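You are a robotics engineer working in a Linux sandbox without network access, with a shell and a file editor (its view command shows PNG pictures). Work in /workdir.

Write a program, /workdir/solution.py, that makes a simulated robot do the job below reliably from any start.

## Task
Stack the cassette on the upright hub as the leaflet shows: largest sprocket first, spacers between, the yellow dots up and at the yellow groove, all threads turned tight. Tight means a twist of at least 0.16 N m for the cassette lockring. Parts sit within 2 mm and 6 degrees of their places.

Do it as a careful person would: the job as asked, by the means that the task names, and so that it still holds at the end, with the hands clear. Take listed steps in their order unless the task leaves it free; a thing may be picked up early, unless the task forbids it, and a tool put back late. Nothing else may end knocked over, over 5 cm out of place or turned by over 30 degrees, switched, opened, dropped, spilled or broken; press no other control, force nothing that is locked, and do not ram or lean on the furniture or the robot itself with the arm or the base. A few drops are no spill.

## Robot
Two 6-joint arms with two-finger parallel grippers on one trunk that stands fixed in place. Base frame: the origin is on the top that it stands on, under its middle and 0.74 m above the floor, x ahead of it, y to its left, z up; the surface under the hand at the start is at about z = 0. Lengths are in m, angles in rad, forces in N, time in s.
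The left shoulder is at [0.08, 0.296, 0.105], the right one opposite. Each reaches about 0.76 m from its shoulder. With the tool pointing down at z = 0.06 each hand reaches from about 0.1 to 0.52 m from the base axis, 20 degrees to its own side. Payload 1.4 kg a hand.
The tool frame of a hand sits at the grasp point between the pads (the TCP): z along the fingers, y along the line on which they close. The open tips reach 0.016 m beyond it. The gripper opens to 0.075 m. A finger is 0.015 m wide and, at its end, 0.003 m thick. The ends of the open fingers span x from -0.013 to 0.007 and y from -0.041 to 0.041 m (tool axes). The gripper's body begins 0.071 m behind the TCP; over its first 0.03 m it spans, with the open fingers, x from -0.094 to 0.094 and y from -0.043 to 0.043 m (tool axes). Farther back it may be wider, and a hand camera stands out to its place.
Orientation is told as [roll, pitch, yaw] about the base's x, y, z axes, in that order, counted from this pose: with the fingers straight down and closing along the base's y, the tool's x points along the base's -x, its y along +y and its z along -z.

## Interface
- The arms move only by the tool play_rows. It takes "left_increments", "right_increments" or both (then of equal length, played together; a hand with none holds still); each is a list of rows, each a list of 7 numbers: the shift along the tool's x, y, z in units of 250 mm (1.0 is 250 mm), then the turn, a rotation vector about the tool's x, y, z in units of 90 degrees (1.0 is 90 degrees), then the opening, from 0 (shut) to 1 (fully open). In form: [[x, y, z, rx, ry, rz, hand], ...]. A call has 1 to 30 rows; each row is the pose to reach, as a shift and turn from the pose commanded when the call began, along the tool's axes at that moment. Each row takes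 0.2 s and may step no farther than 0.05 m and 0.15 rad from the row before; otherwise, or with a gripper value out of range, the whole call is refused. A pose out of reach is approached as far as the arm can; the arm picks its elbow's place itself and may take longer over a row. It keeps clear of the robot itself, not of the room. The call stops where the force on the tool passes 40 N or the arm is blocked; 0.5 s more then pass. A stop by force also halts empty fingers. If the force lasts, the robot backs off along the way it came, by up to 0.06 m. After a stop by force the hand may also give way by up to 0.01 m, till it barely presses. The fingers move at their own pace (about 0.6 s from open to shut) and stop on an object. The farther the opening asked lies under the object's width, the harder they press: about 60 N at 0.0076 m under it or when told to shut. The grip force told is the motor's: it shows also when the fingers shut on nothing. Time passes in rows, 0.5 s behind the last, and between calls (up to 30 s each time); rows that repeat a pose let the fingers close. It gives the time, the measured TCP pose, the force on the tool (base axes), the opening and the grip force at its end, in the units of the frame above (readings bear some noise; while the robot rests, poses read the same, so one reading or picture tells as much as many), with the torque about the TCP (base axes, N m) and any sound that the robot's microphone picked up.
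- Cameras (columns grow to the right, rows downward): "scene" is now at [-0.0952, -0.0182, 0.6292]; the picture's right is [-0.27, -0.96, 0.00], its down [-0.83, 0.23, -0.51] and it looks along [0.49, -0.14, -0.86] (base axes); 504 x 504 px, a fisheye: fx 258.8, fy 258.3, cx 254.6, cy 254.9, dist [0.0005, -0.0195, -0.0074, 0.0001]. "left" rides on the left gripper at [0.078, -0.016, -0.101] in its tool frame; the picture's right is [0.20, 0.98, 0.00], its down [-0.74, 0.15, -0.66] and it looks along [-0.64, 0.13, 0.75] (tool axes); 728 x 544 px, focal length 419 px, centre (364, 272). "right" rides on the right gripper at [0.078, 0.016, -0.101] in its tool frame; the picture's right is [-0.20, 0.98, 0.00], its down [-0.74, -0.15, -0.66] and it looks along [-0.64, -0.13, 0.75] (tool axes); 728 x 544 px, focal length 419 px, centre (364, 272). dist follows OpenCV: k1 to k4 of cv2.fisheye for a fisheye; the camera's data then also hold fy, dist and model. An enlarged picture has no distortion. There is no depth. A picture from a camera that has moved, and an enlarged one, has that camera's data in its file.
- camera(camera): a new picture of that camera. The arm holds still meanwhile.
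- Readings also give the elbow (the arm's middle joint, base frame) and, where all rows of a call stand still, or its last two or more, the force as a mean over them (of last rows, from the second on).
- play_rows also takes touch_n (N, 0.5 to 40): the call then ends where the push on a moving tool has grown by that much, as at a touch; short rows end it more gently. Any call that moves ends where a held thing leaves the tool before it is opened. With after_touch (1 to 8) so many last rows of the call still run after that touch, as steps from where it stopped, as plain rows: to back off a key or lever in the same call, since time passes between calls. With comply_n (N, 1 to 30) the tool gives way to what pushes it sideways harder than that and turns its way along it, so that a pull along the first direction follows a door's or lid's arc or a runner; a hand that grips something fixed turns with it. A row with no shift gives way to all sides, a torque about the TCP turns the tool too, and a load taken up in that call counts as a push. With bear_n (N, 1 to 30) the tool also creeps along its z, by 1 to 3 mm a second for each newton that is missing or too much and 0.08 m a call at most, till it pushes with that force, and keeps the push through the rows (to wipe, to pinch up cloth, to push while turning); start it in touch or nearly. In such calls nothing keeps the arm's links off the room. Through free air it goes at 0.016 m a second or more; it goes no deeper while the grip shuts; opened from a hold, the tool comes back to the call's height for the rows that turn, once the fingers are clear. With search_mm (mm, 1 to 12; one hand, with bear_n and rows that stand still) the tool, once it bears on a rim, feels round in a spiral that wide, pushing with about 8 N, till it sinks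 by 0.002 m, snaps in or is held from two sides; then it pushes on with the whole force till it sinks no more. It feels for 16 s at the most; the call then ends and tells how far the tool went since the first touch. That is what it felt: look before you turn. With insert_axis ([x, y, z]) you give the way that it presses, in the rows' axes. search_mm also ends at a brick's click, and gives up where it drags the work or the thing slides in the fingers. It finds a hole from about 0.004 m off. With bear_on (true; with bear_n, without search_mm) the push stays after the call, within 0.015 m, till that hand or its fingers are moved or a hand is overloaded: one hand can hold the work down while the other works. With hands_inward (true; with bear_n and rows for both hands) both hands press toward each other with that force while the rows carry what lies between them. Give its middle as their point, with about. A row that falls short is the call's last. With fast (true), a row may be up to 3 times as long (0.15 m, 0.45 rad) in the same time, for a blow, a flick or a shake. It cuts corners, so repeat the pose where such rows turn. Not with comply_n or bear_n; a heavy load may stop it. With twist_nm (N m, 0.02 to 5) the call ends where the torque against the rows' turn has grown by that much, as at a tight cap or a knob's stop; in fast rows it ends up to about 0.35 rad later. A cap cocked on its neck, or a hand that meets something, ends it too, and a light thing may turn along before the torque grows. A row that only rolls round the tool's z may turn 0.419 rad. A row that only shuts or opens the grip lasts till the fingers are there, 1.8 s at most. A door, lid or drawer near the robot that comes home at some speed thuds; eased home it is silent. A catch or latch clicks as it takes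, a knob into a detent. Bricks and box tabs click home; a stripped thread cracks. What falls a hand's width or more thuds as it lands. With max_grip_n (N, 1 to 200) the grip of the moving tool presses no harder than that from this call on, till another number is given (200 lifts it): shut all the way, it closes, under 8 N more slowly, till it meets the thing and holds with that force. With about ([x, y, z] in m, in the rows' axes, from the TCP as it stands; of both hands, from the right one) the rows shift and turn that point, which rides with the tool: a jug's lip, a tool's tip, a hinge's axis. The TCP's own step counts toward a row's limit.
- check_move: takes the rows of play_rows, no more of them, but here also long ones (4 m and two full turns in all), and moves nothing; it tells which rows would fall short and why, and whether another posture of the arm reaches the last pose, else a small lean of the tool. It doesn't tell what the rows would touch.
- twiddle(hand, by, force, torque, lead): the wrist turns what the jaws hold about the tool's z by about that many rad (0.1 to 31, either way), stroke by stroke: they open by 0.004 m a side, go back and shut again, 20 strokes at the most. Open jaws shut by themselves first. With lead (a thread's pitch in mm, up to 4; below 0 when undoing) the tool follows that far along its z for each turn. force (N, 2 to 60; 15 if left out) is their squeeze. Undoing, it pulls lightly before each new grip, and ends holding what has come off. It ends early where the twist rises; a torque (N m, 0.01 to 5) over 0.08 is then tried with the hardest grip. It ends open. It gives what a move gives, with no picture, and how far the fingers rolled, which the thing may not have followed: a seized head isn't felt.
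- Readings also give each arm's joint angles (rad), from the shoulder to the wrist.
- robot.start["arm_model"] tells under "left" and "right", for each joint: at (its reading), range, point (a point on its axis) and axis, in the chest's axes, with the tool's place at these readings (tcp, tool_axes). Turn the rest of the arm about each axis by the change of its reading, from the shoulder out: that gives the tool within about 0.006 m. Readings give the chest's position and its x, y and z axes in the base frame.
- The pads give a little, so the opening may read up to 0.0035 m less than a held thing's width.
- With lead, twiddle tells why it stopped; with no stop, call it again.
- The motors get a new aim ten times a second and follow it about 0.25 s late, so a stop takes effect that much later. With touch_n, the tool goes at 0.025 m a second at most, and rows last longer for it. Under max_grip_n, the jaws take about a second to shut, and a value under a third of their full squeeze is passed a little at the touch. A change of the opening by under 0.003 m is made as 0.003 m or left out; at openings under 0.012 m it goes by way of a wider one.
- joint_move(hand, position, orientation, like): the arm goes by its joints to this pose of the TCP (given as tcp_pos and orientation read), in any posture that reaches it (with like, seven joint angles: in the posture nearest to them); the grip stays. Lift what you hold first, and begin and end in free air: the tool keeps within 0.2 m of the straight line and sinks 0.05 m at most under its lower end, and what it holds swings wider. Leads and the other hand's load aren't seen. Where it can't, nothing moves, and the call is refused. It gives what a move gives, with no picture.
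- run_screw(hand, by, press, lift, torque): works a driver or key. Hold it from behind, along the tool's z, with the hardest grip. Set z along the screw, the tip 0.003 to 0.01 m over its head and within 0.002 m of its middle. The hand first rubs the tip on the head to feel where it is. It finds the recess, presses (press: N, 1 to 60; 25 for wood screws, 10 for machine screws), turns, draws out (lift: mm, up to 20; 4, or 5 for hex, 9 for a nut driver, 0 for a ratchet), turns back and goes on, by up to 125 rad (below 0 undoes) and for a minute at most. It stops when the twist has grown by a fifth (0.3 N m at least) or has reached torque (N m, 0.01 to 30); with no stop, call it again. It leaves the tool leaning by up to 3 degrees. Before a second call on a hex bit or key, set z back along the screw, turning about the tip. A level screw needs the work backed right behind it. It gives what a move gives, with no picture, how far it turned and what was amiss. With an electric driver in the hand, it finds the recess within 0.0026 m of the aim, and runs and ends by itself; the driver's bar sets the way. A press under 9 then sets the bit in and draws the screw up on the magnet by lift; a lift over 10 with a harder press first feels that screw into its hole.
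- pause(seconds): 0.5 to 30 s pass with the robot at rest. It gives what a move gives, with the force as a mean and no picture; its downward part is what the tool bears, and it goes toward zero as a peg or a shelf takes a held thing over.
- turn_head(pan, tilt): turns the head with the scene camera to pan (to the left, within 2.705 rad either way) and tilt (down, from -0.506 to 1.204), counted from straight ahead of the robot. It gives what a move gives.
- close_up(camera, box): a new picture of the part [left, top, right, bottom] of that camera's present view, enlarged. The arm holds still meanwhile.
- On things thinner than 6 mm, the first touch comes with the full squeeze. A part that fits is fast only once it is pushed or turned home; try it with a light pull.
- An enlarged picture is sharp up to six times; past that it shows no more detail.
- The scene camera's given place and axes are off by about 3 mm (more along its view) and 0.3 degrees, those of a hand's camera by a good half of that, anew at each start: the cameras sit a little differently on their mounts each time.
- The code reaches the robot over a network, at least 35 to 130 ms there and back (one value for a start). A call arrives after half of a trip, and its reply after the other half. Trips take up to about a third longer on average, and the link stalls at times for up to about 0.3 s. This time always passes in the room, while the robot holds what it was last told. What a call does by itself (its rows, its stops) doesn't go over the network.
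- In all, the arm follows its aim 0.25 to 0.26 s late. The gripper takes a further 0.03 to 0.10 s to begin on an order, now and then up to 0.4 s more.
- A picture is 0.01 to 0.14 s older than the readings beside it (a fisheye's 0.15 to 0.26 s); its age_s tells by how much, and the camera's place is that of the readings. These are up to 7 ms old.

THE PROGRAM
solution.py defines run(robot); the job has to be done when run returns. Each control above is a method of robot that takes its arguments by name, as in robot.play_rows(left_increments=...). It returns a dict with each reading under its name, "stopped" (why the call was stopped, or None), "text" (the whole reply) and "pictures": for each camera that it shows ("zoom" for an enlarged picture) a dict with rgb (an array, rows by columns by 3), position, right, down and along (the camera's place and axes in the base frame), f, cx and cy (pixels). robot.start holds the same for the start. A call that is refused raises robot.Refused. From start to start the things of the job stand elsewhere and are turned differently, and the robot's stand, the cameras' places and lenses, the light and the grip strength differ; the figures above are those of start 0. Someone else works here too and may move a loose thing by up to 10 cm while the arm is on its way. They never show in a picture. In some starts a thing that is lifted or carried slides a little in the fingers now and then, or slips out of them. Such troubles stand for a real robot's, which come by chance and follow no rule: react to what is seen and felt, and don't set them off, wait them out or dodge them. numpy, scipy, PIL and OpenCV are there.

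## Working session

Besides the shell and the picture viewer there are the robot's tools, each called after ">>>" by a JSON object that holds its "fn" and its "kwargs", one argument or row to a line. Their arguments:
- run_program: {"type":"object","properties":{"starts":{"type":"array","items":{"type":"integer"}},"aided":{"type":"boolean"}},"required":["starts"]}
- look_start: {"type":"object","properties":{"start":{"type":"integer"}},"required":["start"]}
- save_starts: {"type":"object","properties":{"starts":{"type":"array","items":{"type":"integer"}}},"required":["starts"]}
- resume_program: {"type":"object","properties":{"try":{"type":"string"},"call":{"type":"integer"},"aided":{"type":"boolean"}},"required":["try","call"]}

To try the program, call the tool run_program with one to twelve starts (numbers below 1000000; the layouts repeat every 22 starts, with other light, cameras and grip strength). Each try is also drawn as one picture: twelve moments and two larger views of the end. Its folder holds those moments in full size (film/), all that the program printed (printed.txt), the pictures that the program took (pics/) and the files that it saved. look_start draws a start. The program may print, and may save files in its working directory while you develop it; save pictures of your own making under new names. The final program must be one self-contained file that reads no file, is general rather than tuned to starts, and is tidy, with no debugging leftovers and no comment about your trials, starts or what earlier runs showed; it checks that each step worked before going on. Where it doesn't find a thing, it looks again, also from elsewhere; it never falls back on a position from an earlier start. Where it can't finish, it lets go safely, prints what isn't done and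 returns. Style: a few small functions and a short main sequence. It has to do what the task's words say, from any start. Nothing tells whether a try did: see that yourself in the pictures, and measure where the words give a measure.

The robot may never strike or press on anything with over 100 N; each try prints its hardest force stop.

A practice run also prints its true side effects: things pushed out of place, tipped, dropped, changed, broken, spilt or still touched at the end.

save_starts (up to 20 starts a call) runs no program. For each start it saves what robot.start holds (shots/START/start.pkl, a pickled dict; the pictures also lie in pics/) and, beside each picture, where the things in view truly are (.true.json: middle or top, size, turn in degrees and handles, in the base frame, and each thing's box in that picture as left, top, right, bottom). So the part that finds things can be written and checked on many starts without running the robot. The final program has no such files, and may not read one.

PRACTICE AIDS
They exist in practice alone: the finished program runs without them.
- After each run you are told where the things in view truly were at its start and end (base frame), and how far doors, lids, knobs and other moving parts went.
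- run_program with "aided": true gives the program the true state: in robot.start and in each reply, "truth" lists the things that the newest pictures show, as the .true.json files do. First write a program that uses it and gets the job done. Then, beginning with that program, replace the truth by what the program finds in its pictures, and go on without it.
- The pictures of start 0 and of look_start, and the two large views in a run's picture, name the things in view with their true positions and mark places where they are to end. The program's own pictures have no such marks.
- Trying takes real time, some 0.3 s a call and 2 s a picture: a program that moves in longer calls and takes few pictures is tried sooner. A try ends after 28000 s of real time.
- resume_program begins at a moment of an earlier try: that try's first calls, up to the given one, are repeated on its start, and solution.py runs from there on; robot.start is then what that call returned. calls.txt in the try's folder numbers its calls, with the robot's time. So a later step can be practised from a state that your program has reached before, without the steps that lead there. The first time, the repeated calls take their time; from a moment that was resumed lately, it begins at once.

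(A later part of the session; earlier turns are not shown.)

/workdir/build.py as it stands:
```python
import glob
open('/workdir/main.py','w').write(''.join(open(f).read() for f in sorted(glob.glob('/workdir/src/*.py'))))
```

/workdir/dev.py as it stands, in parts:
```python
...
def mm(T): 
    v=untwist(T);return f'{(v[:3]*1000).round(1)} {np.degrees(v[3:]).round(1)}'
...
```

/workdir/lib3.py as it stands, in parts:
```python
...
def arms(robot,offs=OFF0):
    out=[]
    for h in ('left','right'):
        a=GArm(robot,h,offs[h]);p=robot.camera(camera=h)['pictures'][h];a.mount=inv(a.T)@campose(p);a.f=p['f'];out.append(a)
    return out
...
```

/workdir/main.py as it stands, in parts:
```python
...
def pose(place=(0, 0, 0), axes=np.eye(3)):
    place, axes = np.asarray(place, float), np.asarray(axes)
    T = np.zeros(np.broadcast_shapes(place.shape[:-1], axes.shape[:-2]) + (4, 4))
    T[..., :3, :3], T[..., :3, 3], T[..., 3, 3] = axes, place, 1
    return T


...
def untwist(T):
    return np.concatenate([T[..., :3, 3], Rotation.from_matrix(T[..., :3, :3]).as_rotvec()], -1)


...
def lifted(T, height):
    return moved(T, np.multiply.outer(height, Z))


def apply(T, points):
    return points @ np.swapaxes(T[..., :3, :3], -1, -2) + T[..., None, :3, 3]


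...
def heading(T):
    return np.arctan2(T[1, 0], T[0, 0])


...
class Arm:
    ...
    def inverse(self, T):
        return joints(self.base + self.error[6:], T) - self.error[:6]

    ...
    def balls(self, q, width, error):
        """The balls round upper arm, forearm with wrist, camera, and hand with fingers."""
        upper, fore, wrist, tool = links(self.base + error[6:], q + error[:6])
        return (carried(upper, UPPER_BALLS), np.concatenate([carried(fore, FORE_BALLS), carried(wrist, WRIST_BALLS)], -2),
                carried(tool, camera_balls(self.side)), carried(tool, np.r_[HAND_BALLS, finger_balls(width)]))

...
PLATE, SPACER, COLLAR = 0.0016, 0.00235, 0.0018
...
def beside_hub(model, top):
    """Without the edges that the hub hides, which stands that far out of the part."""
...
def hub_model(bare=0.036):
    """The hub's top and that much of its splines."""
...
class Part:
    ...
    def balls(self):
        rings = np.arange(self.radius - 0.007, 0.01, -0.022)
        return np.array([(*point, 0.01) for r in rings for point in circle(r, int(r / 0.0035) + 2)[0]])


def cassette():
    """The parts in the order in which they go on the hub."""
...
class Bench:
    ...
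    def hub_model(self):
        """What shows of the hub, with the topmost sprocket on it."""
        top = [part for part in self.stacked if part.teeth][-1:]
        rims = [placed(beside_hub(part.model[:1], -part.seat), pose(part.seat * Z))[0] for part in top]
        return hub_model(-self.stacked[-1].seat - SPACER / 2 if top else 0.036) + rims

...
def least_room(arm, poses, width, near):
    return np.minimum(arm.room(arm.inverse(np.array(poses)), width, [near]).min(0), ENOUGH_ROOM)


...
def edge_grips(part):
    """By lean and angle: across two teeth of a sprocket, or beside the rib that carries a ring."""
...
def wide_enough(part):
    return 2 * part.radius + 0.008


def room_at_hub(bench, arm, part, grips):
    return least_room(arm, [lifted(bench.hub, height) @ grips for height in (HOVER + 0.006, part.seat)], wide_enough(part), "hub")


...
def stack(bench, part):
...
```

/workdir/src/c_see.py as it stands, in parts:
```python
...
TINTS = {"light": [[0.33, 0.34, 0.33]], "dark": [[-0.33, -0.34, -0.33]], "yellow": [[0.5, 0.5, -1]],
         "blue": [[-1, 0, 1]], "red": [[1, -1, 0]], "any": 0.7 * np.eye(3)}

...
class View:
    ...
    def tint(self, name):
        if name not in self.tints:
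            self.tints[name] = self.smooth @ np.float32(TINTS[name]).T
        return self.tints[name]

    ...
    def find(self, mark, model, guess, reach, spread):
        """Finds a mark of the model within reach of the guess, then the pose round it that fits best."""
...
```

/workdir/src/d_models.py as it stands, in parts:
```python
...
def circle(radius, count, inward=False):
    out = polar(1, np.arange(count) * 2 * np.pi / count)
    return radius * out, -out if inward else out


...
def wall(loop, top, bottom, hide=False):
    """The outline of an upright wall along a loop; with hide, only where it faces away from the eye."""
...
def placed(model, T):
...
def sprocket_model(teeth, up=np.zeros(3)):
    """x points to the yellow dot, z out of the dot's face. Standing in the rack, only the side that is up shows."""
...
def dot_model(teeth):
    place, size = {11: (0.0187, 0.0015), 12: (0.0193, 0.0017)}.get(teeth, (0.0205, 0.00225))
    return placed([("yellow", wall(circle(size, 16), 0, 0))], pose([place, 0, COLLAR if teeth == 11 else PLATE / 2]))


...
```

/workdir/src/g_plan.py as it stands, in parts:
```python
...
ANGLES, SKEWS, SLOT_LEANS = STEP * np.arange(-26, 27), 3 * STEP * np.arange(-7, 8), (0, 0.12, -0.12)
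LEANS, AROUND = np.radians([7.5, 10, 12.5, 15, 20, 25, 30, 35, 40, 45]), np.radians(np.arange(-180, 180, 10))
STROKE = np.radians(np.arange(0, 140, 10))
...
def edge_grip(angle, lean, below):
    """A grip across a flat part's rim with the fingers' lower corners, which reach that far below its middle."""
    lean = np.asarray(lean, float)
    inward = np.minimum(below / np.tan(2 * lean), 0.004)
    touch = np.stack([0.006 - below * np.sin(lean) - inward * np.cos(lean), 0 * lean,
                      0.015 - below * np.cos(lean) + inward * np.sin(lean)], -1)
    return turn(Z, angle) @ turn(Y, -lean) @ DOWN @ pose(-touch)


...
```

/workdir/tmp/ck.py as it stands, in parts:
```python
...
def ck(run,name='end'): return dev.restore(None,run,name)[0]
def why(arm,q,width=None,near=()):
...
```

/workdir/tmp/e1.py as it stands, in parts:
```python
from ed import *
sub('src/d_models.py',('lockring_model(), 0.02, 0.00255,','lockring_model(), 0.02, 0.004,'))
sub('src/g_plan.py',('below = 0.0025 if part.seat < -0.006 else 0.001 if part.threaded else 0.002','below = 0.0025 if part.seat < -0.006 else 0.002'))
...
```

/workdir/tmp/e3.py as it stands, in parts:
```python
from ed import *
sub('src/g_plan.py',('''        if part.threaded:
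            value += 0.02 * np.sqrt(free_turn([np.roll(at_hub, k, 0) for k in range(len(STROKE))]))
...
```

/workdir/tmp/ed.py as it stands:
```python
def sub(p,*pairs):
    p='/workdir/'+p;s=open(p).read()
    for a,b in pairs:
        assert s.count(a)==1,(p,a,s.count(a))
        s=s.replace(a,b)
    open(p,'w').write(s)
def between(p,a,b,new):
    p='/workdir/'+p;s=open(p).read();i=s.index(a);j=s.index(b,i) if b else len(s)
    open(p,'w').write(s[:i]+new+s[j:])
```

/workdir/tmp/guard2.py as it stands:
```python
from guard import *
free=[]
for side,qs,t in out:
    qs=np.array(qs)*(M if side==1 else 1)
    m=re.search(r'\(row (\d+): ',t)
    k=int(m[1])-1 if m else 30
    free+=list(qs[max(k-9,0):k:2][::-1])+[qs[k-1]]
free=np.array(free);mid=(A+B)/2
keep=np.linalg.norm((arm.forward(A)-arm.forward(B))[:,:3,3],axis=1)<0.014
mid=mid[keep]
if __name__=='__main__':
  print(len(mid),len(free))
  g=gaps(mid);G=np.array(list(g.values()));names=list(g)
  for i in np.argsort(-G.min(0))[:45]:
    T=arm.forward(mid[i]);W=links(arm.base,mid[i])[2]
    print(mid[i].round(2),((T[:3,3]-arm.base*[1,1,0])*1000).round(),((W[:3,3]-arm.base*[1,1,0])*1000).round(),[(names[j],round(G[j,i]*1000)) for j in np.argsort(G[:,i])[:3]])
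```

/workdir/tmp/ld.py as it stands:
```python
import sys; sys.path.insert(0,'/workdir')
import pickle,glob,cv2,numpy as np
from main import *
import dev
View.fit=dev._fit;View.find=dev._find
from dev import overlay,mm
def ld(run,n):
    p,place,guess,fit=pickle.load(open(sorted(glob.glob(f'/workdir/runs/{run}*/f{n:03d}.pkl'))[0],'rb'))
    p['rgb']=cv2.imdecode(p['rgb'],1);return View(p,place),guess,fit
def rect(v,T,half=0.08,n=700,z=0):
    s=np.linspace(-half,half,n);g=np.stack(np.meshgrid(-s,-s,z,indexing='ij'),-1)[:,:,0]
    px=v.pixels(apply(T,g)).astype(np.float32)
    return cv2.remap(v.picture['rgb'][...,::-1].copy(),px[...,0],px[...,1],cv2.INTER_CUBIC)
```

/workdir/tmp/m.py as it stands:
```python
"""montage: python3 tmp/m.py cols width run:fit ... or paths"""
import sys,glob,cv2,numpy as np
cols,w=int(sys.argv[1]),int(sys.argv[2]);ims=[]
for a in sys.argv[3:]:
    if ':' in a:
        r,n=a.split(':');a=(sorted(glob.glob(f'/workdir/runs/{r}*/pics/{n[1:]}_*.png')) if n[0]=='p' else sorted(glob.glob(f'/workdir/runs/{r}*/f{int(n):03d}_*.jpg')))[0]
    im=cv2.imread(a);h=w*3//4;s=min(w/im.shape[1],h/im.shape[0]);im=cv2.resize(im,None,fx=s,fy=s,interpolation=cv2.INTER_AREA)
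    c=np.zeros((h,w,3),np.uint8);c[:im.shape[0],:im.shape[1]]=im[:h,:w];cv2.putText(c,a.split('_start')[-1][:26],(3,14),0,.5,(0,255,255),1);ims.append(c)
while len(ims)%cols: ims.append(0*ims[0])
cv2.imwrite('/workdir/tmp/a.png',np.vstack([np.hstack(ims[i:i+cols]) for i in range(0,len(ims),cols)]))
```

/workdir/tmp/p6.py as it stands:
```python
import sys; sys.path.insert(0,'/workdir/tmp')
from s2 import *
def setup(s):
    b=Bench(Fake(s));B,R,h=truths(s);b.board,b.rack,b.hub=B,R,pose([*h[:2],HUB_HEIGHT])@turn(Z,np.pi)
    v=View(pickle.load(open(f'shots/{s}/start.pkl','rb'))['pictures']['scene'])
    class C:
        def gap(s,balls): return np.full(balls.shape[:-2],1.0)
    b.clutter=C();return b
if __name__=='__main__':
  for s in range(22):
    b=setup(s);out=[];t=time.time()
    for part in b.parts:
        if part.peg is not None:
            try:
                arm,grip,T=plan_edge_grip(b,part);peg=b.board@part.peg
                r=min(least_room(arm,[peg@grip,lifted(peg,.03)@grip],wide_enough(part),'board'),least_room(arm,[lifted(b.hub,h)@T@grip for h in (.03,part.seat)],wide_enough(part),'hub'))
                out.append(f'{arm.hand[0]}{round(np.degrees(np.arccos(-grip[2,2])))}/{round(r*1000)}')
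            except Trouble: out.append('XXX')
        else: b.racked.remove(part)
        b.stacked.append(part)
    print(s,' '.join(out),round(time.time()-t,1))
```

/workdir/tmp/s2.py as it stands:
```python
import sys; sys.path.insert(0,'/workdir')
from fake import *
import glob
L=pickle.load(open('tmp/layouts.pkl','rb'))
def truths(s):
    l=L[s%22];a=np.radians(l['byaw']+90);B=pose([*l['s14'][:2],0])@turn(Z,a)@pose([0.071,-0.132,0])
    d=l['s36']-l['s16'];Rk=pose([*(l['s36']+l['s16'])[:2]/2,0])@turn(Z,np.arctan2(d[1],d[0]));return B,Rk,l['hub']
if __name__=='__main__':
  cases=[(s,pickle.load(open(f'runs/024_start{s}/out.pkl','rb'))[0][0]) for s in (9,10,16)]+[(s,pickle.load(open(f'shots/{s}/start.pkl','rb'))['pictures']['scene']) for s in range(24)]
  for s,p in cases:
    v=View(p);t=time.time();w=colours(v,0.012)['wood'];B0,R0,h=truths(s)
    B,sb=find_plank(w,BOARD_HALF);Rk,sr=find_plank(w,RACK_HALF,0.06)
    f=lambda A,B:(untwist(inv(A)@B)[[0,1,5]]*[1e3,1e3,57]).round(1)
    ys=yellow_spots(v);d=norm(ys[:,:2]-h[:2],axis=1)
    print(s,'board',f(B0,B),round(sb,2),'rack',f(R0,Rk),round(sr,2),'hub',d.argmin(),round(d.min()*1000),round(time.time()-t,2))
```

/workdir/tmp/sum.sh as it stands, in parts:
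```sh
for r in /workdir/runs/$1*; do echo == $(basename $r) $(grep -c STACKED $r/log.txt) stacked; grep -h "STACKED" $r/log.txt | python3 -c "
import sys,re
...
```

```bash
cd /workdir
python3 - <<'E'
import sys;sys.path.insert(0,'tmp')
from ed import *
sub('src/c_see.py',('''"blue": [[-1, 0, 1]], "red": [[1, -1, 0]], "any": 0.7 * np.eye(3)}''','''"dot": [[0, 0.7, -0.7]], "blue": [[-1, 0, 1]], "red": [[1, -1, 0]], "any": 0.7 * np.eye(3)}'''),
('''        if name not in self.tints:
            self.tints[name] = self.smooth @ np.float32(TINTS[name]).T
''','''        """The dots may lie in shadow, so their tint doesn't go by brightness."""
        if name not in self.tints:
            shades = self.smooth / (self.smooth.sum(-1, keepdims=True) + 0.1) if name == "dot" else self.smooth
            self.tints[name] = shades @ np.float32(TINTS[name]).T
'''))
sub('src/d_models.py',('placed([("yellow", wall(circle(size, 16)','placed([("dot", wall(circle(size, 16)'))
E
python3 build.py
cat > tmp/r1.py <<'E'
from ld import *
import re,sys
sp=float(sys.argv[1]);bad=0;n=0
for r in sorted(glob.glob('/workdir/runs/041_*')):
    for l in open(r+'/log.txt'):
        m=re.search(r'plan (\d+) ',l)
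        if m: t=int(m[1])
        m=re.search(r'f(\d+) spot_racked share ([\d.]+)',l)
        if m:
            v,g,old=ld(r.split('/')[-1],int(m[1]));n+=1
            f=v.find(dot_model(t),sprocket_model(t,g[2,:3]),g,0.02,[0.006]*3+[0.03,0.03,sp])
            d=untwist(inv(old)@f.place)
            if f.share<.48 or float(m[2])<.48 or norm(d[:3])>.002 or abs(d[5])>.03: print(r[-3:],m[1],t,m[2],round(f.share,2),mm(inv(old)@f.place),'g',mm(inv(g)@f.place));bad+=f.share<.48
print(n,bad)
E
cd tmp; (python3 r1.py 0.08 > o1.txt &  python3 r1.py 0.15 > o2.txt; wait); cat o1.txt o2.txt; nproc
```

```text
123 021 32 0.2 0.17 [-25.9  -1.2   3.4] [ 1.1 -3.4 -7.3] g [-11.7  -4.3  14.7] [ 3.1 -3.3  5.9]
123 023 32 0.2 0.15 [-31.5  -2.5  13.7] [0.8 2.1 5.8] g [-22.6 -12.    2.6] [ 3.7 -0.8  8.1]
125 015 36 0.2 0.8 [ -9.8  21.7 -17. ] [-6.8 -5.4 12.3] g [ 0.8  2.  -6.1] [-2.2 -1.4 -0. ]
125 016 36 0.14 0.16 [  3.2 -11.9  -0.2] [ 3.5 -0.2  3.8] g [21.4 -6.   7.4] [-0.   2.9 11.1]
125 017 36 0.19 0.73 [ -8.2  18.2 -17.3] [-3.1 -6.5 10.6] g [ 0.5  0.5 -5.3] [-2.2 -1.4  0.2]
126 061 21 0.11 0.13 [-3.2  6.6 -2.8] [ 2.   0.3 -0.2] g [-18.7  -1.6   1.9] [ 1.  -0.9 -2.1]
126 078 18 0.47 0.48 [ 0. -0.  0.] [-0. -0.  0.] g [  3.5  -0.7 -11. ] [ 0.9  1.8 -9.1]
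126 091 16 0.26 0.26 [-5.1  6.  -4. ] [ 0.8 -0.5  3. ] g [  2.2  -4.  -11.6] [ -0.5  -0.5 -14.6]
128 033 28 0.18 0.63 [ 5.9 17.1  3. ] [-1.3 -1.7 -8.4] g [-1.8  0.1  3. ] [-0.7 -0.7 -2.5]
128 053 21 0.18 0.62 [  3.2 -10.2  13.8] [-1.8  4.   3.4] g [-3.2  1.6  3.9] [ 0.3 -0.4  0. ]
128 055 21 0.16 0.3 [ 0.1  0.3 11.7] [ 4.5 -0.3 -9.2] g [3.5 1.3 0.2] [  1.4   0.2 -17.2]
128 075 16 0.18 0.15 [-21.3  37.4  -3.9] [-1.7  1.6 -3.6] g [-2.  22.7 -6.4] [-4.5  0.5 -9.1]
103 8
123 021 32 0.2 0.21 [-33.4  -7.3   2. ] [-1.6 -1.6  8.7] g [-17.6 -11.9  13.1] [ 0.2 -2.1 21.9]
123 023 32 0.2 0.14 [-26.3  -8.5  14.7] [-2.5  2.5 29.2] g [-17.2 -17.8   3.6] [-0.2 -1.1 31.4]
125 015 36 0.2 0.79 [ -9.8  21.7 -17. ] [-6.8 -5.4 12.3] g [ 0.8  2.  -6.1] [-2.2 -1.4 -0. ]
125 016 36 0.14 0.15 [  5.7 -11.    1.3] [ 3.2 -2.6  8.7] g [23.8 -4.8  8.7] [-0.1  0.6 16.1]
125 017 36 0.19 0.71 [ -8.7  18.3 -17. ] [-2.6 -6.6  0.4] g [ 0.1  0.7 -5. ] [ -2.2  -1.5 -10. ]
126 061 21 0.11 0.11 [-4.1  7.3 -3.9] [1.  0.2 0.4] g [-19.5  -0.9   0.7] [-0.  -1.  -1.5]
126 076 18 0.54 0.55 [ 1.6 -1.   1.2] [ 0.4 -0.3 -0.6] g [  2.5   0.9 -10.4] [ -1.6   1.1 -18. ]
126 078 18 0.47 0.48 [ 0. -0.  0.] [ 0. -0. -0.] g [  3.5  -0.7 -11. ] [ 0.9  1.8 -9.1]
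126 091 16 0.26 0.6 [-6.7  9.5 -3.3] [ 0.4  2.6 -4.6] g [  1.7  -0.1 -11.1] [ -0.4   2.6 -22.2]
128 033 28 0.18 0.64 [ 5.7 17.2  3. ] [-1.3 -1.7 -8.5] g [-2.   0.2  2.9] [-0.7 -0.7 -2.5]
128 053 21 0.18 0.62 [  3.2 -10.2  13.8] [-1.8  4.   3.4] g [-3.2  1.6  3.9] [ 0.3 -0.4  0. ]
128 055 21 0.16 0.46 [-1.6  0.6 10.2] [ 3.9  1.2 -9.3] g [ 1.8  1.7 -1.4] [  0.9   1.7 -17.3]
128 075 16 0.18 0.18 [-13.9  20.1  -2.7] [ 4.3  1.4 37.4] g [ 3.7  4.8 -4.2] [ 1.2  1.1 31.9]
103 6
2
```

```bash
cd /workdir; cat > tmp/r2.py <<'E'
from ld import *
import re,sys
P=cassette()
def model(k,mode):
    st=P[:k];tops=[p for p in st if p.teeth]
    use=tops[-1:] if mode==0 else tops[-1:]+tops[:1][:len(tops)>1] if mode==1 else tops[-2:]
    rims=[placed(beside_hub(p.model[:1],-p.seat),pose(p.seat*Z))[0] for p in use]
    return hub_model(-st[-1].seat-SPACER/2 if tops else 0.036)+rims
for r in sorted(glob.glob('/workdir/runs/041_*'))[int(sys.argv[1])::2]:
    k=0;L=open(r+'/log.txt').readlines()
    for i,l in enumerate(L):
        m=re.search(r'CHECKPOINT (\d+) ',l)
        if m: k=int(m[1])
        m=re.search(r'f(\d+) find_hub_again share ([\d.]+)',l)
        if m and k<13 and k%2==0:
            v,g,old=ld(r.split('/')[-1],int(m[1]));o=[]
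            for mode in (0,1):
                M=model(k,mode);f=v.find(M,M,g,0.012,[0.004]*3+[0.02]*3);d=apply(inv(v.place),np.array([f.place[:3,3],old[:3,3]]));d=d[0]/d[0,2]*d[1,2]-d[1]
                o.append(f'{f.share:.2f} {norm(d)*1000:4.1f}')
            print(r[-3:],m[1],P[k].teeth,m[2],'|',' | '.join(o),'  off',mm(inv(g)@f.place))
E
cd tmp; (python3 r2.py 0 > o1.txt &  python3 r2.py 1 > o2.txt; wait); cat o1.txt o2.txt
```

```text
110 012 36 0.33 | 0.33  0.0 | 0.33  0.0   off [ 1.6 -3.1 -3. ] [-0.5 -0.9 -0. ]
110 020 32 0.38 | 0.38  0.0 | 0.38  0.0   off [ 1.8 -1.7 -1.1] [-0.3 -0.2  0.4]
110 029 28 0.48 | 0.47  0.0 | 0.48  0.0   off [ 1.9 -1.8 -1.4] [-0.5 -0.1  0.3]
110 038 24 0.42 | 0.42  0.0 | 0.42  0.1   off [ 1.5 -1.7 -1. ] [-0.7  0.   0.2]
110 047 21 0.26 | 0.39  7.9 | 0.39  7.9   off [ 1.9 -2.  -0.9] [-0.4 -0.1 -0.2]
110 055 18 0.44 | 0.43  0.0 | 0.41  0.1   off [ 1.3 -1.4 -1.3] [-0.3 -0.1 -0.1]
110 064 16 0.44 | 0.44  0.0 | 0.41  0.1   off [ 1.1 -1.7 -1.1] [-0.5  0.1 -0.1]
115 013 36 0.72 | 0.72  0.0 | 0.72  0.0   off [-0.1  0.5  0.2] [-0.4 -0.  -1. ]
115 023 32 0.41 | 0.42  0.0 | 0.42  0.0   off [0.1 0.6 0.5] [-0.2  0.2 -0.1]
115 032 28 0.42 | 0.42  0.0 | 0.44  0.0   off [-0.5  0.4  0.7] [-0.5  0.1  0. ]
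115 041 24 0.24 | 0.39 12.2 | 0.35 12.3   off [-0.2  1.6  0.9] [-0.2 -0.1  0.4]
115 049 21 0.2 | 0.34  8.4 | 0.35  8.5   off [-0.1  0.5  0.5] [-0.3  0.3  0.5]
115 057 18 0.59 | 0.59  0.0 | 0.46  0.0   off [0.2 0.8 1.1] [-0.4  0.1  0.5]
115 066 16 0.53 | 0.52  0.0 | 0.42  0.1   off [0.4 0.8 0.8] [-0.2  0.2  0.7]
123 013 36 0.68 | 0.68  0.0 | 0.68  0.0   off [ 1.   1.1 -0. ] [1.5 0.5 0.4]
123 026 32 0.63 | 0.63  0.0 | 0.63  0.0   off [2.7 0.5 2.4] [ 0.7 -0.4 -0.8]
123 035 28 0.51 | 0.51  0.0 | 0.52  0.2   off [0.7 2.1 0.7] [-0.5 -0.1  0.3]
123 044 24 0.44 | 0.44  0.0 | 0.45  0.1   off [0.7 1.  1.1] [-0.5 -0.1 -0.3]
123 053 21 0.45 | 0.46  0.0 | 0.39  0.1   off [0.2 1.  1. ] [-0.6 -0.1  0. ]
123 062 18 0.49 | 0.49  0.0 | 0.48  0.1   off [0.9 1.7 0.8] [-0.5 -0.1  0.1]
123 071 16 0.56 | 0.57  0.0 | 0.56  0.1   off [0.8 2.  1.4] [-0.5 -0.1 -0. ]
126 012 36 0.77 | 0.77  0.0 | 0.78  0.0   off [ 2.5 -0.4 -4.7] [ 0.  -0.9  0.2]
126 015 36 0.63 | 0.64  0.0 | 0.64  0.0   off [ 1.2 -1.4 -3.6] [ 0.2 -1.3  0.2]
126 026 32 0.52 | 0.52  0.0 | 0.52  0.0   off [ 2.5 -1.8 -1.3] [-0.2 -0.9 -1.9]
126 039 28 0.22 | 0.39  9.0 | 0.44  8.8   off [ 3.4 -2.7 -0.6] [-0.4 -0.8 -1.1]
126 041 28 0.54 | 0.53  0.0 | 0.48  0.1   off [ 3.9 -1.1 -0.3] [-0.1 -0.9 -1.2]
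126 052 24 0.45 | 0.46  0.0 | 0.51  0.2   off [ 8.  -4.  -2.8] [-0.2 -1.1 -2. ]
126 082 18 0.74 | 0.74  0.0 | 0.55  0.0   off [-1.3  0.3 -1.9] [-0.3 -0.5  0.5]
111 013 36 0.91 | 0.91  0.0 | 0.91  0.0   off [ 0.6  1.8 -1.9] [ 1.2 -0.7  0.9]
111 023 32 0.64 | 0.64  0.0 | 0.64  0.0   off [ 0.3  0.  -0.2] [ 0.6 -0.6 -1.2]
111 032 28 0.36 | 0.35  0.0 | 0.29  0.0   off [-1.2 -0.1  0.4] [-0.1 -0.1  0.2]
111 043 24 0.41 | 0.41  0.0 | 0.43  0.0   off [0.6 0.  0.7] [ 0.1 -0.   1. ]
111 054 21 0.5 | 0.50  0.0 | 0.38  0.2   off [ 0.1 -0.4  2.2] [ 0.1 -0.2  0.8]
111 065 18 0.35 | 0.35  0.0 | 0.40  0.2   off [0.4 0.1 0.5] [0.4 0.1 0.9]
111 075 16 0.31 | 0.31  0.0 | 0.36  0.2   off [-0.1 -0.3  1. ] [ 0.2 -0.   0.9]
119 012 36 0.63 | 0.63  0.0 | 0.63  0.0   off [ 0.9 -1.2 -0.9] [-0.5  0.1  0. ]
119 021 32 0.4 | 0.40  0.0 | 0.40  0.0   off [0.1 0.1 0.9] [-0.2 -0.3  0.5]
119 030 28 0.41 | 0.41  0.0 | 0.39  0.1   off [ 1.  -0.6  0.3] [-0.2 -0.4  1.2]
119 039 24 0.45 | 0.44  0.0 | 0.44  0.0   off [-0.2 -0.2 -0.1] [-0.3 -0.2  0.4]
119 048 21 0.5 | 0.51  0.0 | 0.41  0.0   off [ 0.9 -0.4  0.2] [-0.1 -0.3  0.6]
119 063 18 0.45 | 0.44  0.0 | 0.41  0.2   off [-0.4 -0.2  0.4] [-0.3 -0.1  0.5]
119 074 16 0.6 | 0.59  0.0 | 0.48  0.1   off [ 0.2 -0.2  0.1] [-0.3 -0.2  0.6]
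128 014 36 0.72 | 0.72  0.0 | 0.72  0.0   off [-0.9  2.8 -2.1] [ 1.3 -0.1  0.9]
128 024 32 0.52 | 0.52  0.0 | 0.52  0.0   off [-0.2 -0.2  1. ] [ 0.8 -0.3 -0.5]
128 035 28 0.45 | 0.45  0.0 | 0.41  0.1   off [-1.4 -0.2 -2.8] [ 0.1 -0.6 -0.4]
128 045 24 0.42 | 0.42  0.0 | 0.40  0.0   off [-1.2  0.4 -3.4] [ 0.3 -0.6 -0.2]
128 057 21 0.2 | 0.35 10.7 | 0.37 10.8   off [ 0.2 -0.5 -2.5] [ 0.9 -0.  -0.4]
128 066 18 0.41 | 0.40  0.0 | 0.33  0.0   off [-2.  -0.5 -0.1] [ 0.1  0.3 -0.3]
128 078 16 0.15 | 0.31 10.4 | 0.36 10.4   off [-1.  -0.3 -1.2] [ 0.6  0.3 -0. ]
```

```bash
cd /workdir; cat tmp/p7.py; grep -h "!!" runs/041_start128/log.txt | cut -c1-200; grep "plan the 14" -A1 runs/041_start128/log.txt | cut -c1-150; python3 tmp/m.py 2 700 $(ls runs/041_start128/film/* | tail -3 | head -2) shots/18/pics/000_scene.png shots/13/pics/000_scene.png; ls runs/041_start128/film
```

```text
import sys; sys.path.insert(0,'/workdir/tmp')
from p6 import *
for s in range(22):
  for j6 in (-6,6):
    b=setup(s);out=[];t=time.time()
    for a in b.arms: a.error[5]=np.radians(j6);a.error[3]=np.radians(-1)
    for part in b.parts:
        if part.peg is not None:
            try:
                arm,grip,T=plan_edge_grip(b,part);peg=b.board@part.peg
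                r=min(least_room(arm,[peg@grip,lifted(peg,.03)@grip],wide_enough(part),'board'),room_at_hub(b,arm,part,T@grip))
                out.append(f'{arm.hand[0]}{round(np.degrees(np.arccos(-grip[2,2])))}/{round(r*1000)}'+('*' if not part.teeth and not part.threaded and abs(np.sin(heading(grip)))>.8 else ''))
            except Trouble: out.append('XXX')
        else: b.racked.remove(part)
        b.stacked.append(part)
    print(s,j6,' '.join(out),round(time.time()-t,1))
[556 1160s 1301r]   !! ["right hand out of reach, approached as far as the arm can: row 3 (row 3: the arm would meet the robot's body; short by 0.009 m and 0.0 rad)"]
[570 1187s 1316r]   !! ["right hand out of reach, approached as far as the arm can: row 3 (row 3: the arm would meet the robot's body; short by 0.005 m and 0.0 rad)"]
[584 1214s 1332r]   !! ["right hand out of reach, approached as far as the arm can: row 3 (row 3: the arm would meet the robot's body; short by 0.005 m and 0.0 rad)"]
[598 1241s 1349r]   !! ["right hand out of reach, approached as far as the arm can: row 3 (row 3: the arm would meet the robot's body; short by 0.009 m and 0.0 rad)"]
[553 1153s 1297r] plan the 14 tooth sprocket right lean 8 head -154 turn 0 0.0
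[555 1158s 1300r] f085 spot_flat share 0.63 off [-1.1 -4.8  0.4] [-0.5 -0.4 -0.1] at [ 166.9 -356.1   25.5]
--
[566 1176s 1311r] plan the 14 tooth sprocket right lean 8 head -154 turn 0 0.0
[569 1185s 1315r] f086 spot_flat share 0.65 off [ 1.5 -3.1  0.2] [-0.4 -0.5 -0.2] at [ 166.9 -356.5   25.2]
--
[580 1204s 1326r] plan the 14 tooth sprocket right lean 8 head -154 turn 0 0.0
[583 1213s 1331r] f087 spot_flat share 0.64 off [ 1.2 -3.1  0.4] [-0.4 -0.4 -0.1] at [ 167.2 -356.5   25.4]
--
[594 1230s 1343r] plan the 14 tooth sprocket right lean 8 head -154 turn 0 0.0
[597 1240s 1348r] f088 spot_flat share 0.62 off [ 1.8 -3.2  0.2] [-0.4 -0.4 -0.1] at [ 166.6 -356.4   25.2]
00_0s.png
01_51s.png
02_97s.png
03_162s.png
04_229s.png
05_364s.png
06_509s.png
07_732s.png
08_813s.png
09_1007s.png
10_1158s.png
11_1248s.png
```

View /workdir/tmp/a.png

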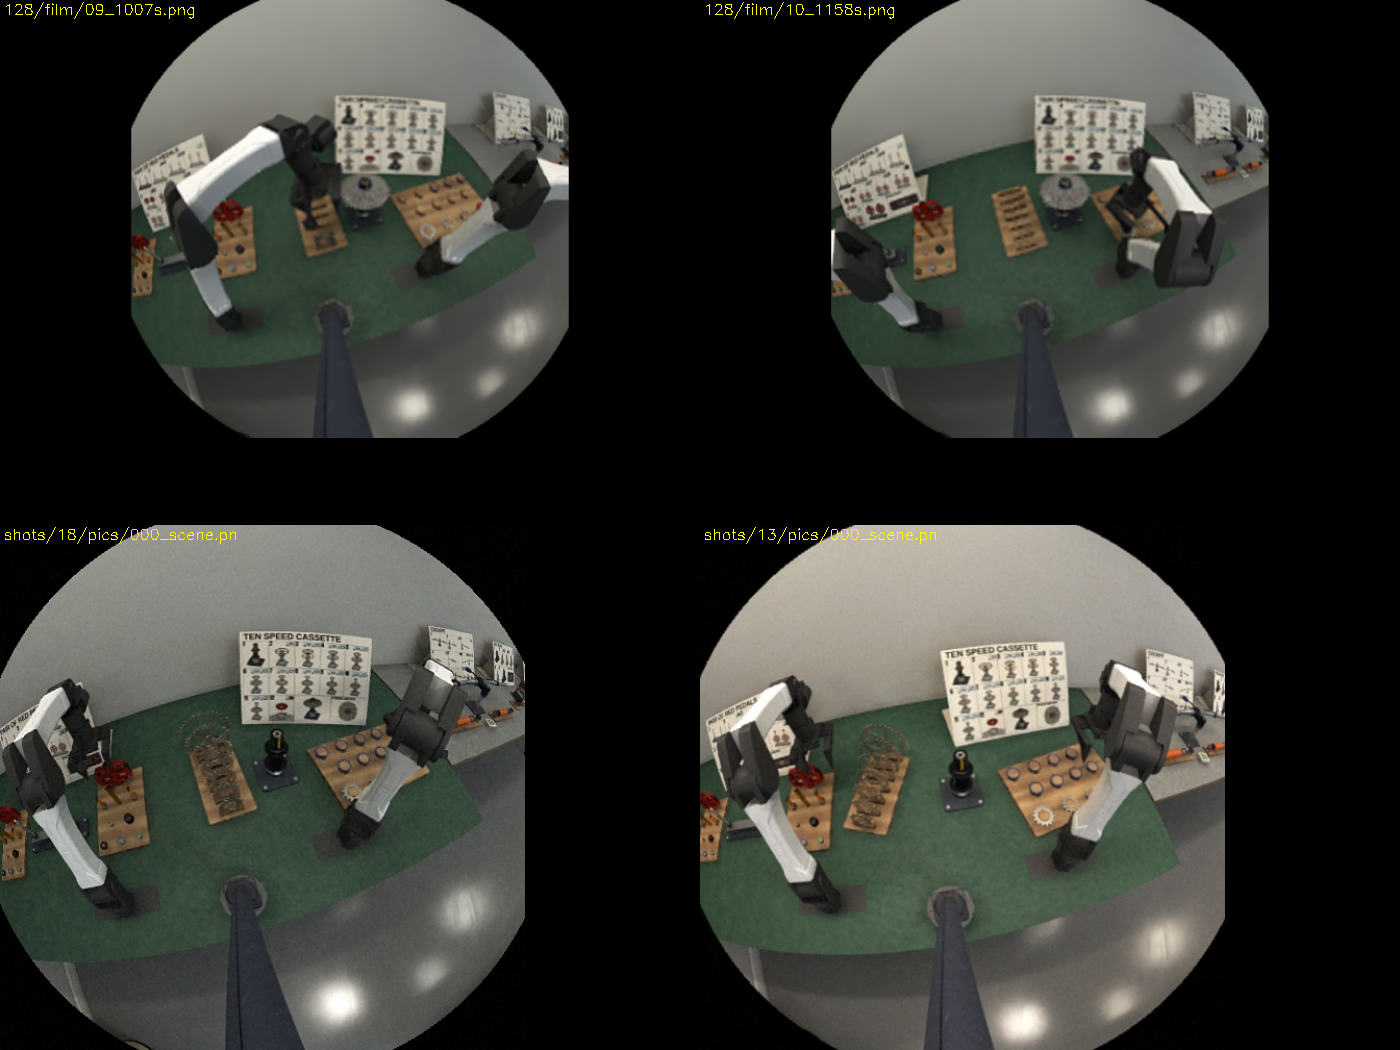

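```bash
cd /workdir/tmp; cat p6.py; cat > r3.py <<'E'
from ck import *
for run in ('041_start128','041_start123'):
    b=ck(run,'14');part=b.parts[14];grips=edge_grips(part);peg=b.board@part.peg
    print(run,peg[:3,3],np.degrees(heading(peg)),[np.degrees(a.error[:6]).round(1) for a in b.arms],[(a.error[6:]*1000).round(1) for a in b.arms])
    for arm in b.arms:
        at_peg=least_room(arm,[peg@grips,lifted(peg,.03)@grips],wide_enough(part),'board');at_hub=room_at_hub(b,arm,part,grips)
        m=np.minimum(at_peg,at_hub)
        for k in np.argsort(-m,None)[:3]:
            i,j=np.unravel_index(k,m.shape);g=grips[i,j]
            print(arm.hand,round(np.degrees(LEANS[i]),1),round(np.degrees(np.arctan2(g[1,2],g[0,2]))),round(at_peg[i,j]*1000,1),round(at_hub[i,j]*1000,1),why(arm,arm.inverse(peg@g),wide_enough(part),['board'])[1][:3],why(arm,arm.inverse(lifted(b.hub,HOVER+.006)@g),wide_enough(part),['hub'])[1][:1])
        for k in np.argsort(-at_peg,None)[:40:8]:
            i,j=np.unravel_index(k,m.shape);g=grips[i,j];print('   peg',round(np.degrees(LEANS[i]),1),round(np.degrees(np.arctan2(g[1,2],g[0,2]))),round(at_peg[i,j]*1000,1),round(at_hub[i,j]*1000,1))
E
python3 -W ignore r3.py
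```

```text
import sys; sys.path.insert(0,'/workdir/tmp')
from s2 import *
def setup(s):
    b=Bench(Fake(s));B,R,h=truths(s);b.board,b.rack,b.hub=B,R,pose([*h[:2],HUB_HEIGHT])@turn(Z,np.pi)
    v=View(pickle.load(open(f'shots/{s}/start.pkl','rb'))['pictures']['scene'])
    class C:
        def gap(s,balls): return np.full(balls.shape[:-2],1.0)
    b.clutter=C();return b
if __name__=='__main__':
  for s in range(22):
    b=setup(s);out=[];t=time.time()
    for part in b.parts:
        if part.peg is not None:
            try:
                arm,grip,T=plan_edge_grip(b,part);peg=b.board@part.peg
                r=min(least_room(arm,[peg@grip,lifted(peg,.03)@grip],wide_enough(part),'board'),least_room(arm,[lifted(b.hub,h)@T@grip for h in (.03,part.seat)],wide_enough(part),'hub'))
                out.append(f'{arm.hand[0]}{round(np.degrees(np.arccos(-grip[2,2])))}/{round(r*1000)}')
            except Trouble: out.append('XXX')
        else: b.racked.remove(part)
        b.stacked.append(part)
    print(s,' '.join(out),round(time.time()-t,1))
041_start128 [ 0.17 -0.36  0.03] -174.5 [array([-0.6,  0.6,  0.1,  2.4,  2. , -2.3]), array([-0.7,  0.3,  0.1, -0.7,  0.7, -0.6])] [array([ 9.7,  2.2, -2.6]), array([-4.7,  1.8,  1.4])]
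left 7.5 0 -10.0 -10.0 [('play', -11.7), ('fing/room', -5.0), ('cam/hub', 2.5)] [('play', -54.5)]
left 7.5 26 -10.0 -10.0 [('play', -11.7), ('fing/room', -6.1), ('cam/hub', 11.0)] [('play', -45.1)]
left 7.5 51 -10.0 -10.0 [('play', -11.7), ('fing/room', -6.8), ('cam/rack', 42.6)] [('play', -36.0)]
   peg 7.5 0 -10.0 -10.0
   peg 7.5 -154 -10.0 -10.0
   peg 7.5 -129 -10.0 -10.0
   peg 7.5 77 -10.0 -10.0
   peg 10.0 103 -10.0 -10.0
right 7.5 -154 3.8 4.9 [('fing/upper', 3.8), ('hand/upper', 12.5), ('fing/room', 24.2)] [('play', 4.6)]
right 7.5 -154 3.8 4.9 [('fing/upper', 3.8), ('hand/upper', 12.5), ('fing/room', 24.2)] [('play', 4.6)]
right 10.0 -154 1.8 11.6 [('fing/upper', 1.8), ('hand/upper', 10.0), ('fing/room', 24.4)] [('play', 11.6)]
   peg 7.5 103 16.6 -10.0
   peg 7.5 -154 3.8 4.9
   peg 12.5 -154 -0.1 18.6
   peg 10.0 77 -1.0 -10.0
   peg 15.0 -154 -1.9 20.0
041_start123 [ 0.18 -0.28  0.02] -168.5 [array([ 0.6,  1.1, -0.7, -0.5, -2.5, -1.1]), array([0.1, 0.3, 0.1, 0.1, 0.4, 2.9])] [array([-6.1, 10.5, -0.3]), array([ 1. , -2.2, -0.3])]
left 45.0 77 3.3 20.0 [('fing/room', 23.6), ('cam/room', 28.8), ('hand/board', 48.2)] [('play', 66.9)]
left 45.0 77 3.3 20.0 [('fing/room', 23.6), ('cam/room', 28.8), ('hand/board', 48.2)] [('play', 66.9)]
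left 40.0 77 2.9 20.0 [('fing/room', 23.6), ('cam/room', 41.3), ('hand/board', 52.5)] [('play', 46.5)]
   peg 45.0 51 9.0 -10.0
   peg 40.0 103 -0.5 20.0
   peg 30.0 154 -10.0 20.0
   peg 25.0 129 -10.0 12.0
   peg 12.5 -103 -10.0 -10.0
right 10.0 -129 5.6 5.1 [('fing/upper', 5.6), ('hand/upper', 11.4), ('fing/room', 22.6)] [('play', 5.1)]
right 10.0 -129 5.6 5.1 [('fing/upper', 5.6), ('hand/upper', 11.4), ('fing/room', 22.6)] [('play', 5.1)]
right 12.5 -129 3.4 13.9 [('fing/upper', 3.4), ('hand/upper', 8.5), ('fing/room', 22.8)] [('play', 13.9)]
   peg 7.5 129 12.2 -10.0
   peg 10.0 -129 5.6 5.1
   peg 20.0 129 0.6 -10.0
   peg 7.5 154 -2.1 -10.0
   peg 25.0 77 -3.4 -10.0
```

```bash
cd /workdir; python3 - <<'E'
import sys;sys.path.insert(0,'tmp')
from ed import *
sub('src/g_plan.py',('np.radians([7.5, 10, 12.5, 15, 20, 25, 30, 35, 40, 45])','np.radians([-25, -20, -15, -10, 7.5, 10, 15, 20, 25, 30, 35, 40, 45])'),
('''    inward = np.minimum(below / np.tan(2 * lean), 0.004)
    touch = np.stack([0.006 - below''','''    inward = np.clip(below / np.tan(2 * lean), 0, 0.004)
    touch = np.stack([np.where(lean > 0, 0.006, -0.004) - below'''))
E
python3 build.py; cd tmp; cat >> r3.py <<'E'
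    arm=b.arms[1];g=grips[5,[round(np.degrees(np.arctan2(g[1,2],g[0,2])))for g in grips[5]].index(-154 if '128' in run else -129)]
    q=arm.inverse(peg@g)[None];up,fo,ca,gr=arm.balls(q,wide_enough(part),0*arm.error)
    d=norm(gr[0][:,None,:3]-up[0][:,:3],axis=-1)-gr[0][:,None,3]-up[0][:,3];print(np.unravel_index(d.argmin(),d.shape),(d.min(1)*1000).round())
    print(np.degrees(q))
E
python3 -W ignore r3.py | grep -v left | cut -c1-200; sed -n 1,40p guard4.py
```

```text
041_start128 [ 0.17 -0.36  0.03] -174.5 [array([-0.6,  0.6,  0.1,  2.4,  2. , -2.3]), array([-0.7,  0.3,  0.1, -0.7,  0.7, -0.6])] [array([ 9.7,  2.2, -2.6]), array([-4.7,  1.8,  1.4])]
   peg -25.0 180 -10.0 -10.0
   peg -25.0 26 -10.0 -10.0
   peg -25.0 51 -10.0 -10.0
   peg -25.0 -103 -10.0 -10.0
   peg -20.0 -77 -10.0 -10.0
right -15.0 -103 12.5 11.7 [('fing/foot', 12.5), ('fing/upper', 14.2), ('fing/room', 24.7)] [('play', 11.7)]
right -15.0 -103 12.5 11.7 [('fing/foot', 12.5), ('fing/upper', 14.2), ('fing/room', 24.7)] [('play', 11.7)]
right -20.0 -103 11.6 18.1 [('fing/foot', 11.6), ('fing/upper', 18.7), ('fing/room', 24.9)] [('play', 18.1)]
   peg -20.0 -77 20.0 -10.0
   peg -10.0 -77 20.0 -10.0
   peg 7.5 103 16.6 -10.0
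   peg 10.0 103 14.0 -10.0
   peg -15.0 -51 11.0 -10.0
(np.int64(12), np.int64(0)) [ 66.  84. 102.  69.  82.  43.  67.  21.  75. 132.  43. 110.  13.  96.  51. 111.  38. 103.  56. 112.  66. 117.]
[[-23.72 -32.41 146.41  60.68   7.58 -54.61]]
041_start123 [ 0.18 -0.28  0.02] -168.5 [array([ 0.6,  1.1, -0.7, -0.5, -2.5, -1.1]), array([0.1, 0.3, 0.1, 0.1, 0.4, 2.9])] [array([-6.1, 10.5, -0.3]), array([ 1. , -2.2, -0.3])]
   peg 45.0 51 9.0 -10.0
   peg 40.0 103 -0.5 20.0
   peg 25.0 129 -10.0 12.0
   peg 35.0 154 -10.0 20.0
   peg 20.0 -103 -10.0 -10.0
right -25.0 -77 13.7 20.0 [('fing/upper', 16.5), ('fing/room', 23.4), ('hand/board', 25.3)] [('play', 21.4)]
right -25.0 -77 13.7 20.0 [('fing/upper', 16.5), ('fing/room', 23.4), ('hand/board', 25.3)] [('play', 21.4)]
right -20.0 -77 10.5 15.5 [('fing/upper', 12.3), ('fing/room', 23.2), ('hand/upper', 25.7)] [('play', 15.5)]
   peg -20.0 -51 20.0 -10.0
   peg -25.0 -51 20.0 -10.0
   peg -25.0 0 13.6 -10.0
   peg 10.0 129 9.7 -10.0
   peg -15.0 77 7.2 -10.0
(np.int64(12), np.int64(0)) [ 66.  84. 104.  73.  83.  46.  66.  22.  81. 134.  48. 112.  17.  96.  56. 112.  42. 104.  60. 113.  70. 118.]
[[ 14.59 -33.22 146.85  59.2    7.04 -50.68]]
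from guard2 import *
from guard3 import box
P0=dict(root=np.array([[-0.07,0.012,-0.06,0.015],[-0.04,0.012,-0.055,0.015],[-0.005,0.012,-0.055,0.015]]),m=np.array([0.0,0.01,0.01,0.0]),
  foot=np.array([0.04,0.1]),plate=np.array([0,0.04,0.035,0.1,0.03]),upper=np.array([(0.045,0.04),(0.095,0.035),(0.15,0.03),(0.21,0.03)]),sh=np.array([0.045]),pole=np.array([0.01,0.03,0.3]))
keys=list(P0);x0=np.concatenate([P0[k].ravel() for k in keys])
def unpack(x):
    P={};i=0
    for k in keys: n=P0[k].size;P[k]=x[i:i+n].reshape(P0[k].shape);i+=n
    return P
def dist(P,L,full=False,w=0.075):
    up,fo,wr,tool=L
    root=np.array([(x,s*(w/2+y),z,r) for x,y,z,r in P['root'] for s in (1,-1)])
    cam,hand,fing=carried(tool,camera_balls(-1)),carried(tool,HAND_BALLS),carried(tool,np.r_[root,finger_balls(w)[4:]])
    fo=np.concatenate([carried(fo,FORE_BALLS),carried(wr,WRIST_BALLS)],-2);up=carried(up,np.array([(0,0,0,P['sh'][0])]+[(0,0,z,r) for z,r in P['upper']]))
    out={}
    for n,g,m in (('cam',cam,P['m'][0]),('hand',hand,P['m'][1]),('fing',fing,P['m'][1]),('fore',fo,P['m'][3])):
        if n!='fore':
            out[n+'_foot']=box(arm.base*[1,1,0],np.array([0,0,P['foot'][1]]),P['foot'][0],g)-m
            p=P['plate'];out[n+'_plate']=box(arm.base*[1,1,0]+[p[0],p[1],0],p[2:],0,g)-m
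            out[n+'_up']=gap_between(g,up)-m
        p=P['pole'];gg=g.copy();gg[...,0]+=p[2]*gg[...,2]
        out[n+'_pole']=box(np.array([p[0],0,0]),np.array([0,0,0.6]),p[1],gg)-m
    if full: return out
    return np.min(list(out.values()),0)
Lm=links(arm.base,mid);Lf=links(arm.base,good)
def res(x):
    P=unpack(x);w=np.ones_like(x)*0.15;d=dist(P,Lm)
    return np.concatenate([d*np.where(d>0,1.3,1),np.minimum(dist(P,Lf),0),(x-x0)*w,[P['m'][0]*100]])*1000
if __name__=='__main__':
    r=optimize.least_squares(res,x0,loss='soft_l1',f_scale=4,max_nfev=30,x_scale=0.01)
    P=unpack(r.x);np.set_printoptions(precision=3)
    for k in keys: print(k,P[k])
    d=dist(P,Lm)*1000;print(np.percentile(d,[0,3,10,50,90,97,99,100]).round(1));print(np.percentile(dist(P,links(arm.base,free))*1000,[0,.3,1,3]))
    g=dist(P,Lm,True);G=np.array(list(g.values()));w=G.argmin(0)
    for i,k in enumerate(g):
        if (w==i).any(): print(k,(w==i).sum(),np.percentile(d[w==i],[0,10,50,90,100]).round())
    for q,wd in (([1.234,-1.107,2.81,0.318,0.36,-0.159],.02),([-0.183,-0.665,2.47,1.166,0.19,-1.051],.075)):
        g=dist(P,links(arm.base,np.array([q])),True,wd);print(sorted([(round(v[0]*1000),k) for k,v in g.items()])[:4])
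```

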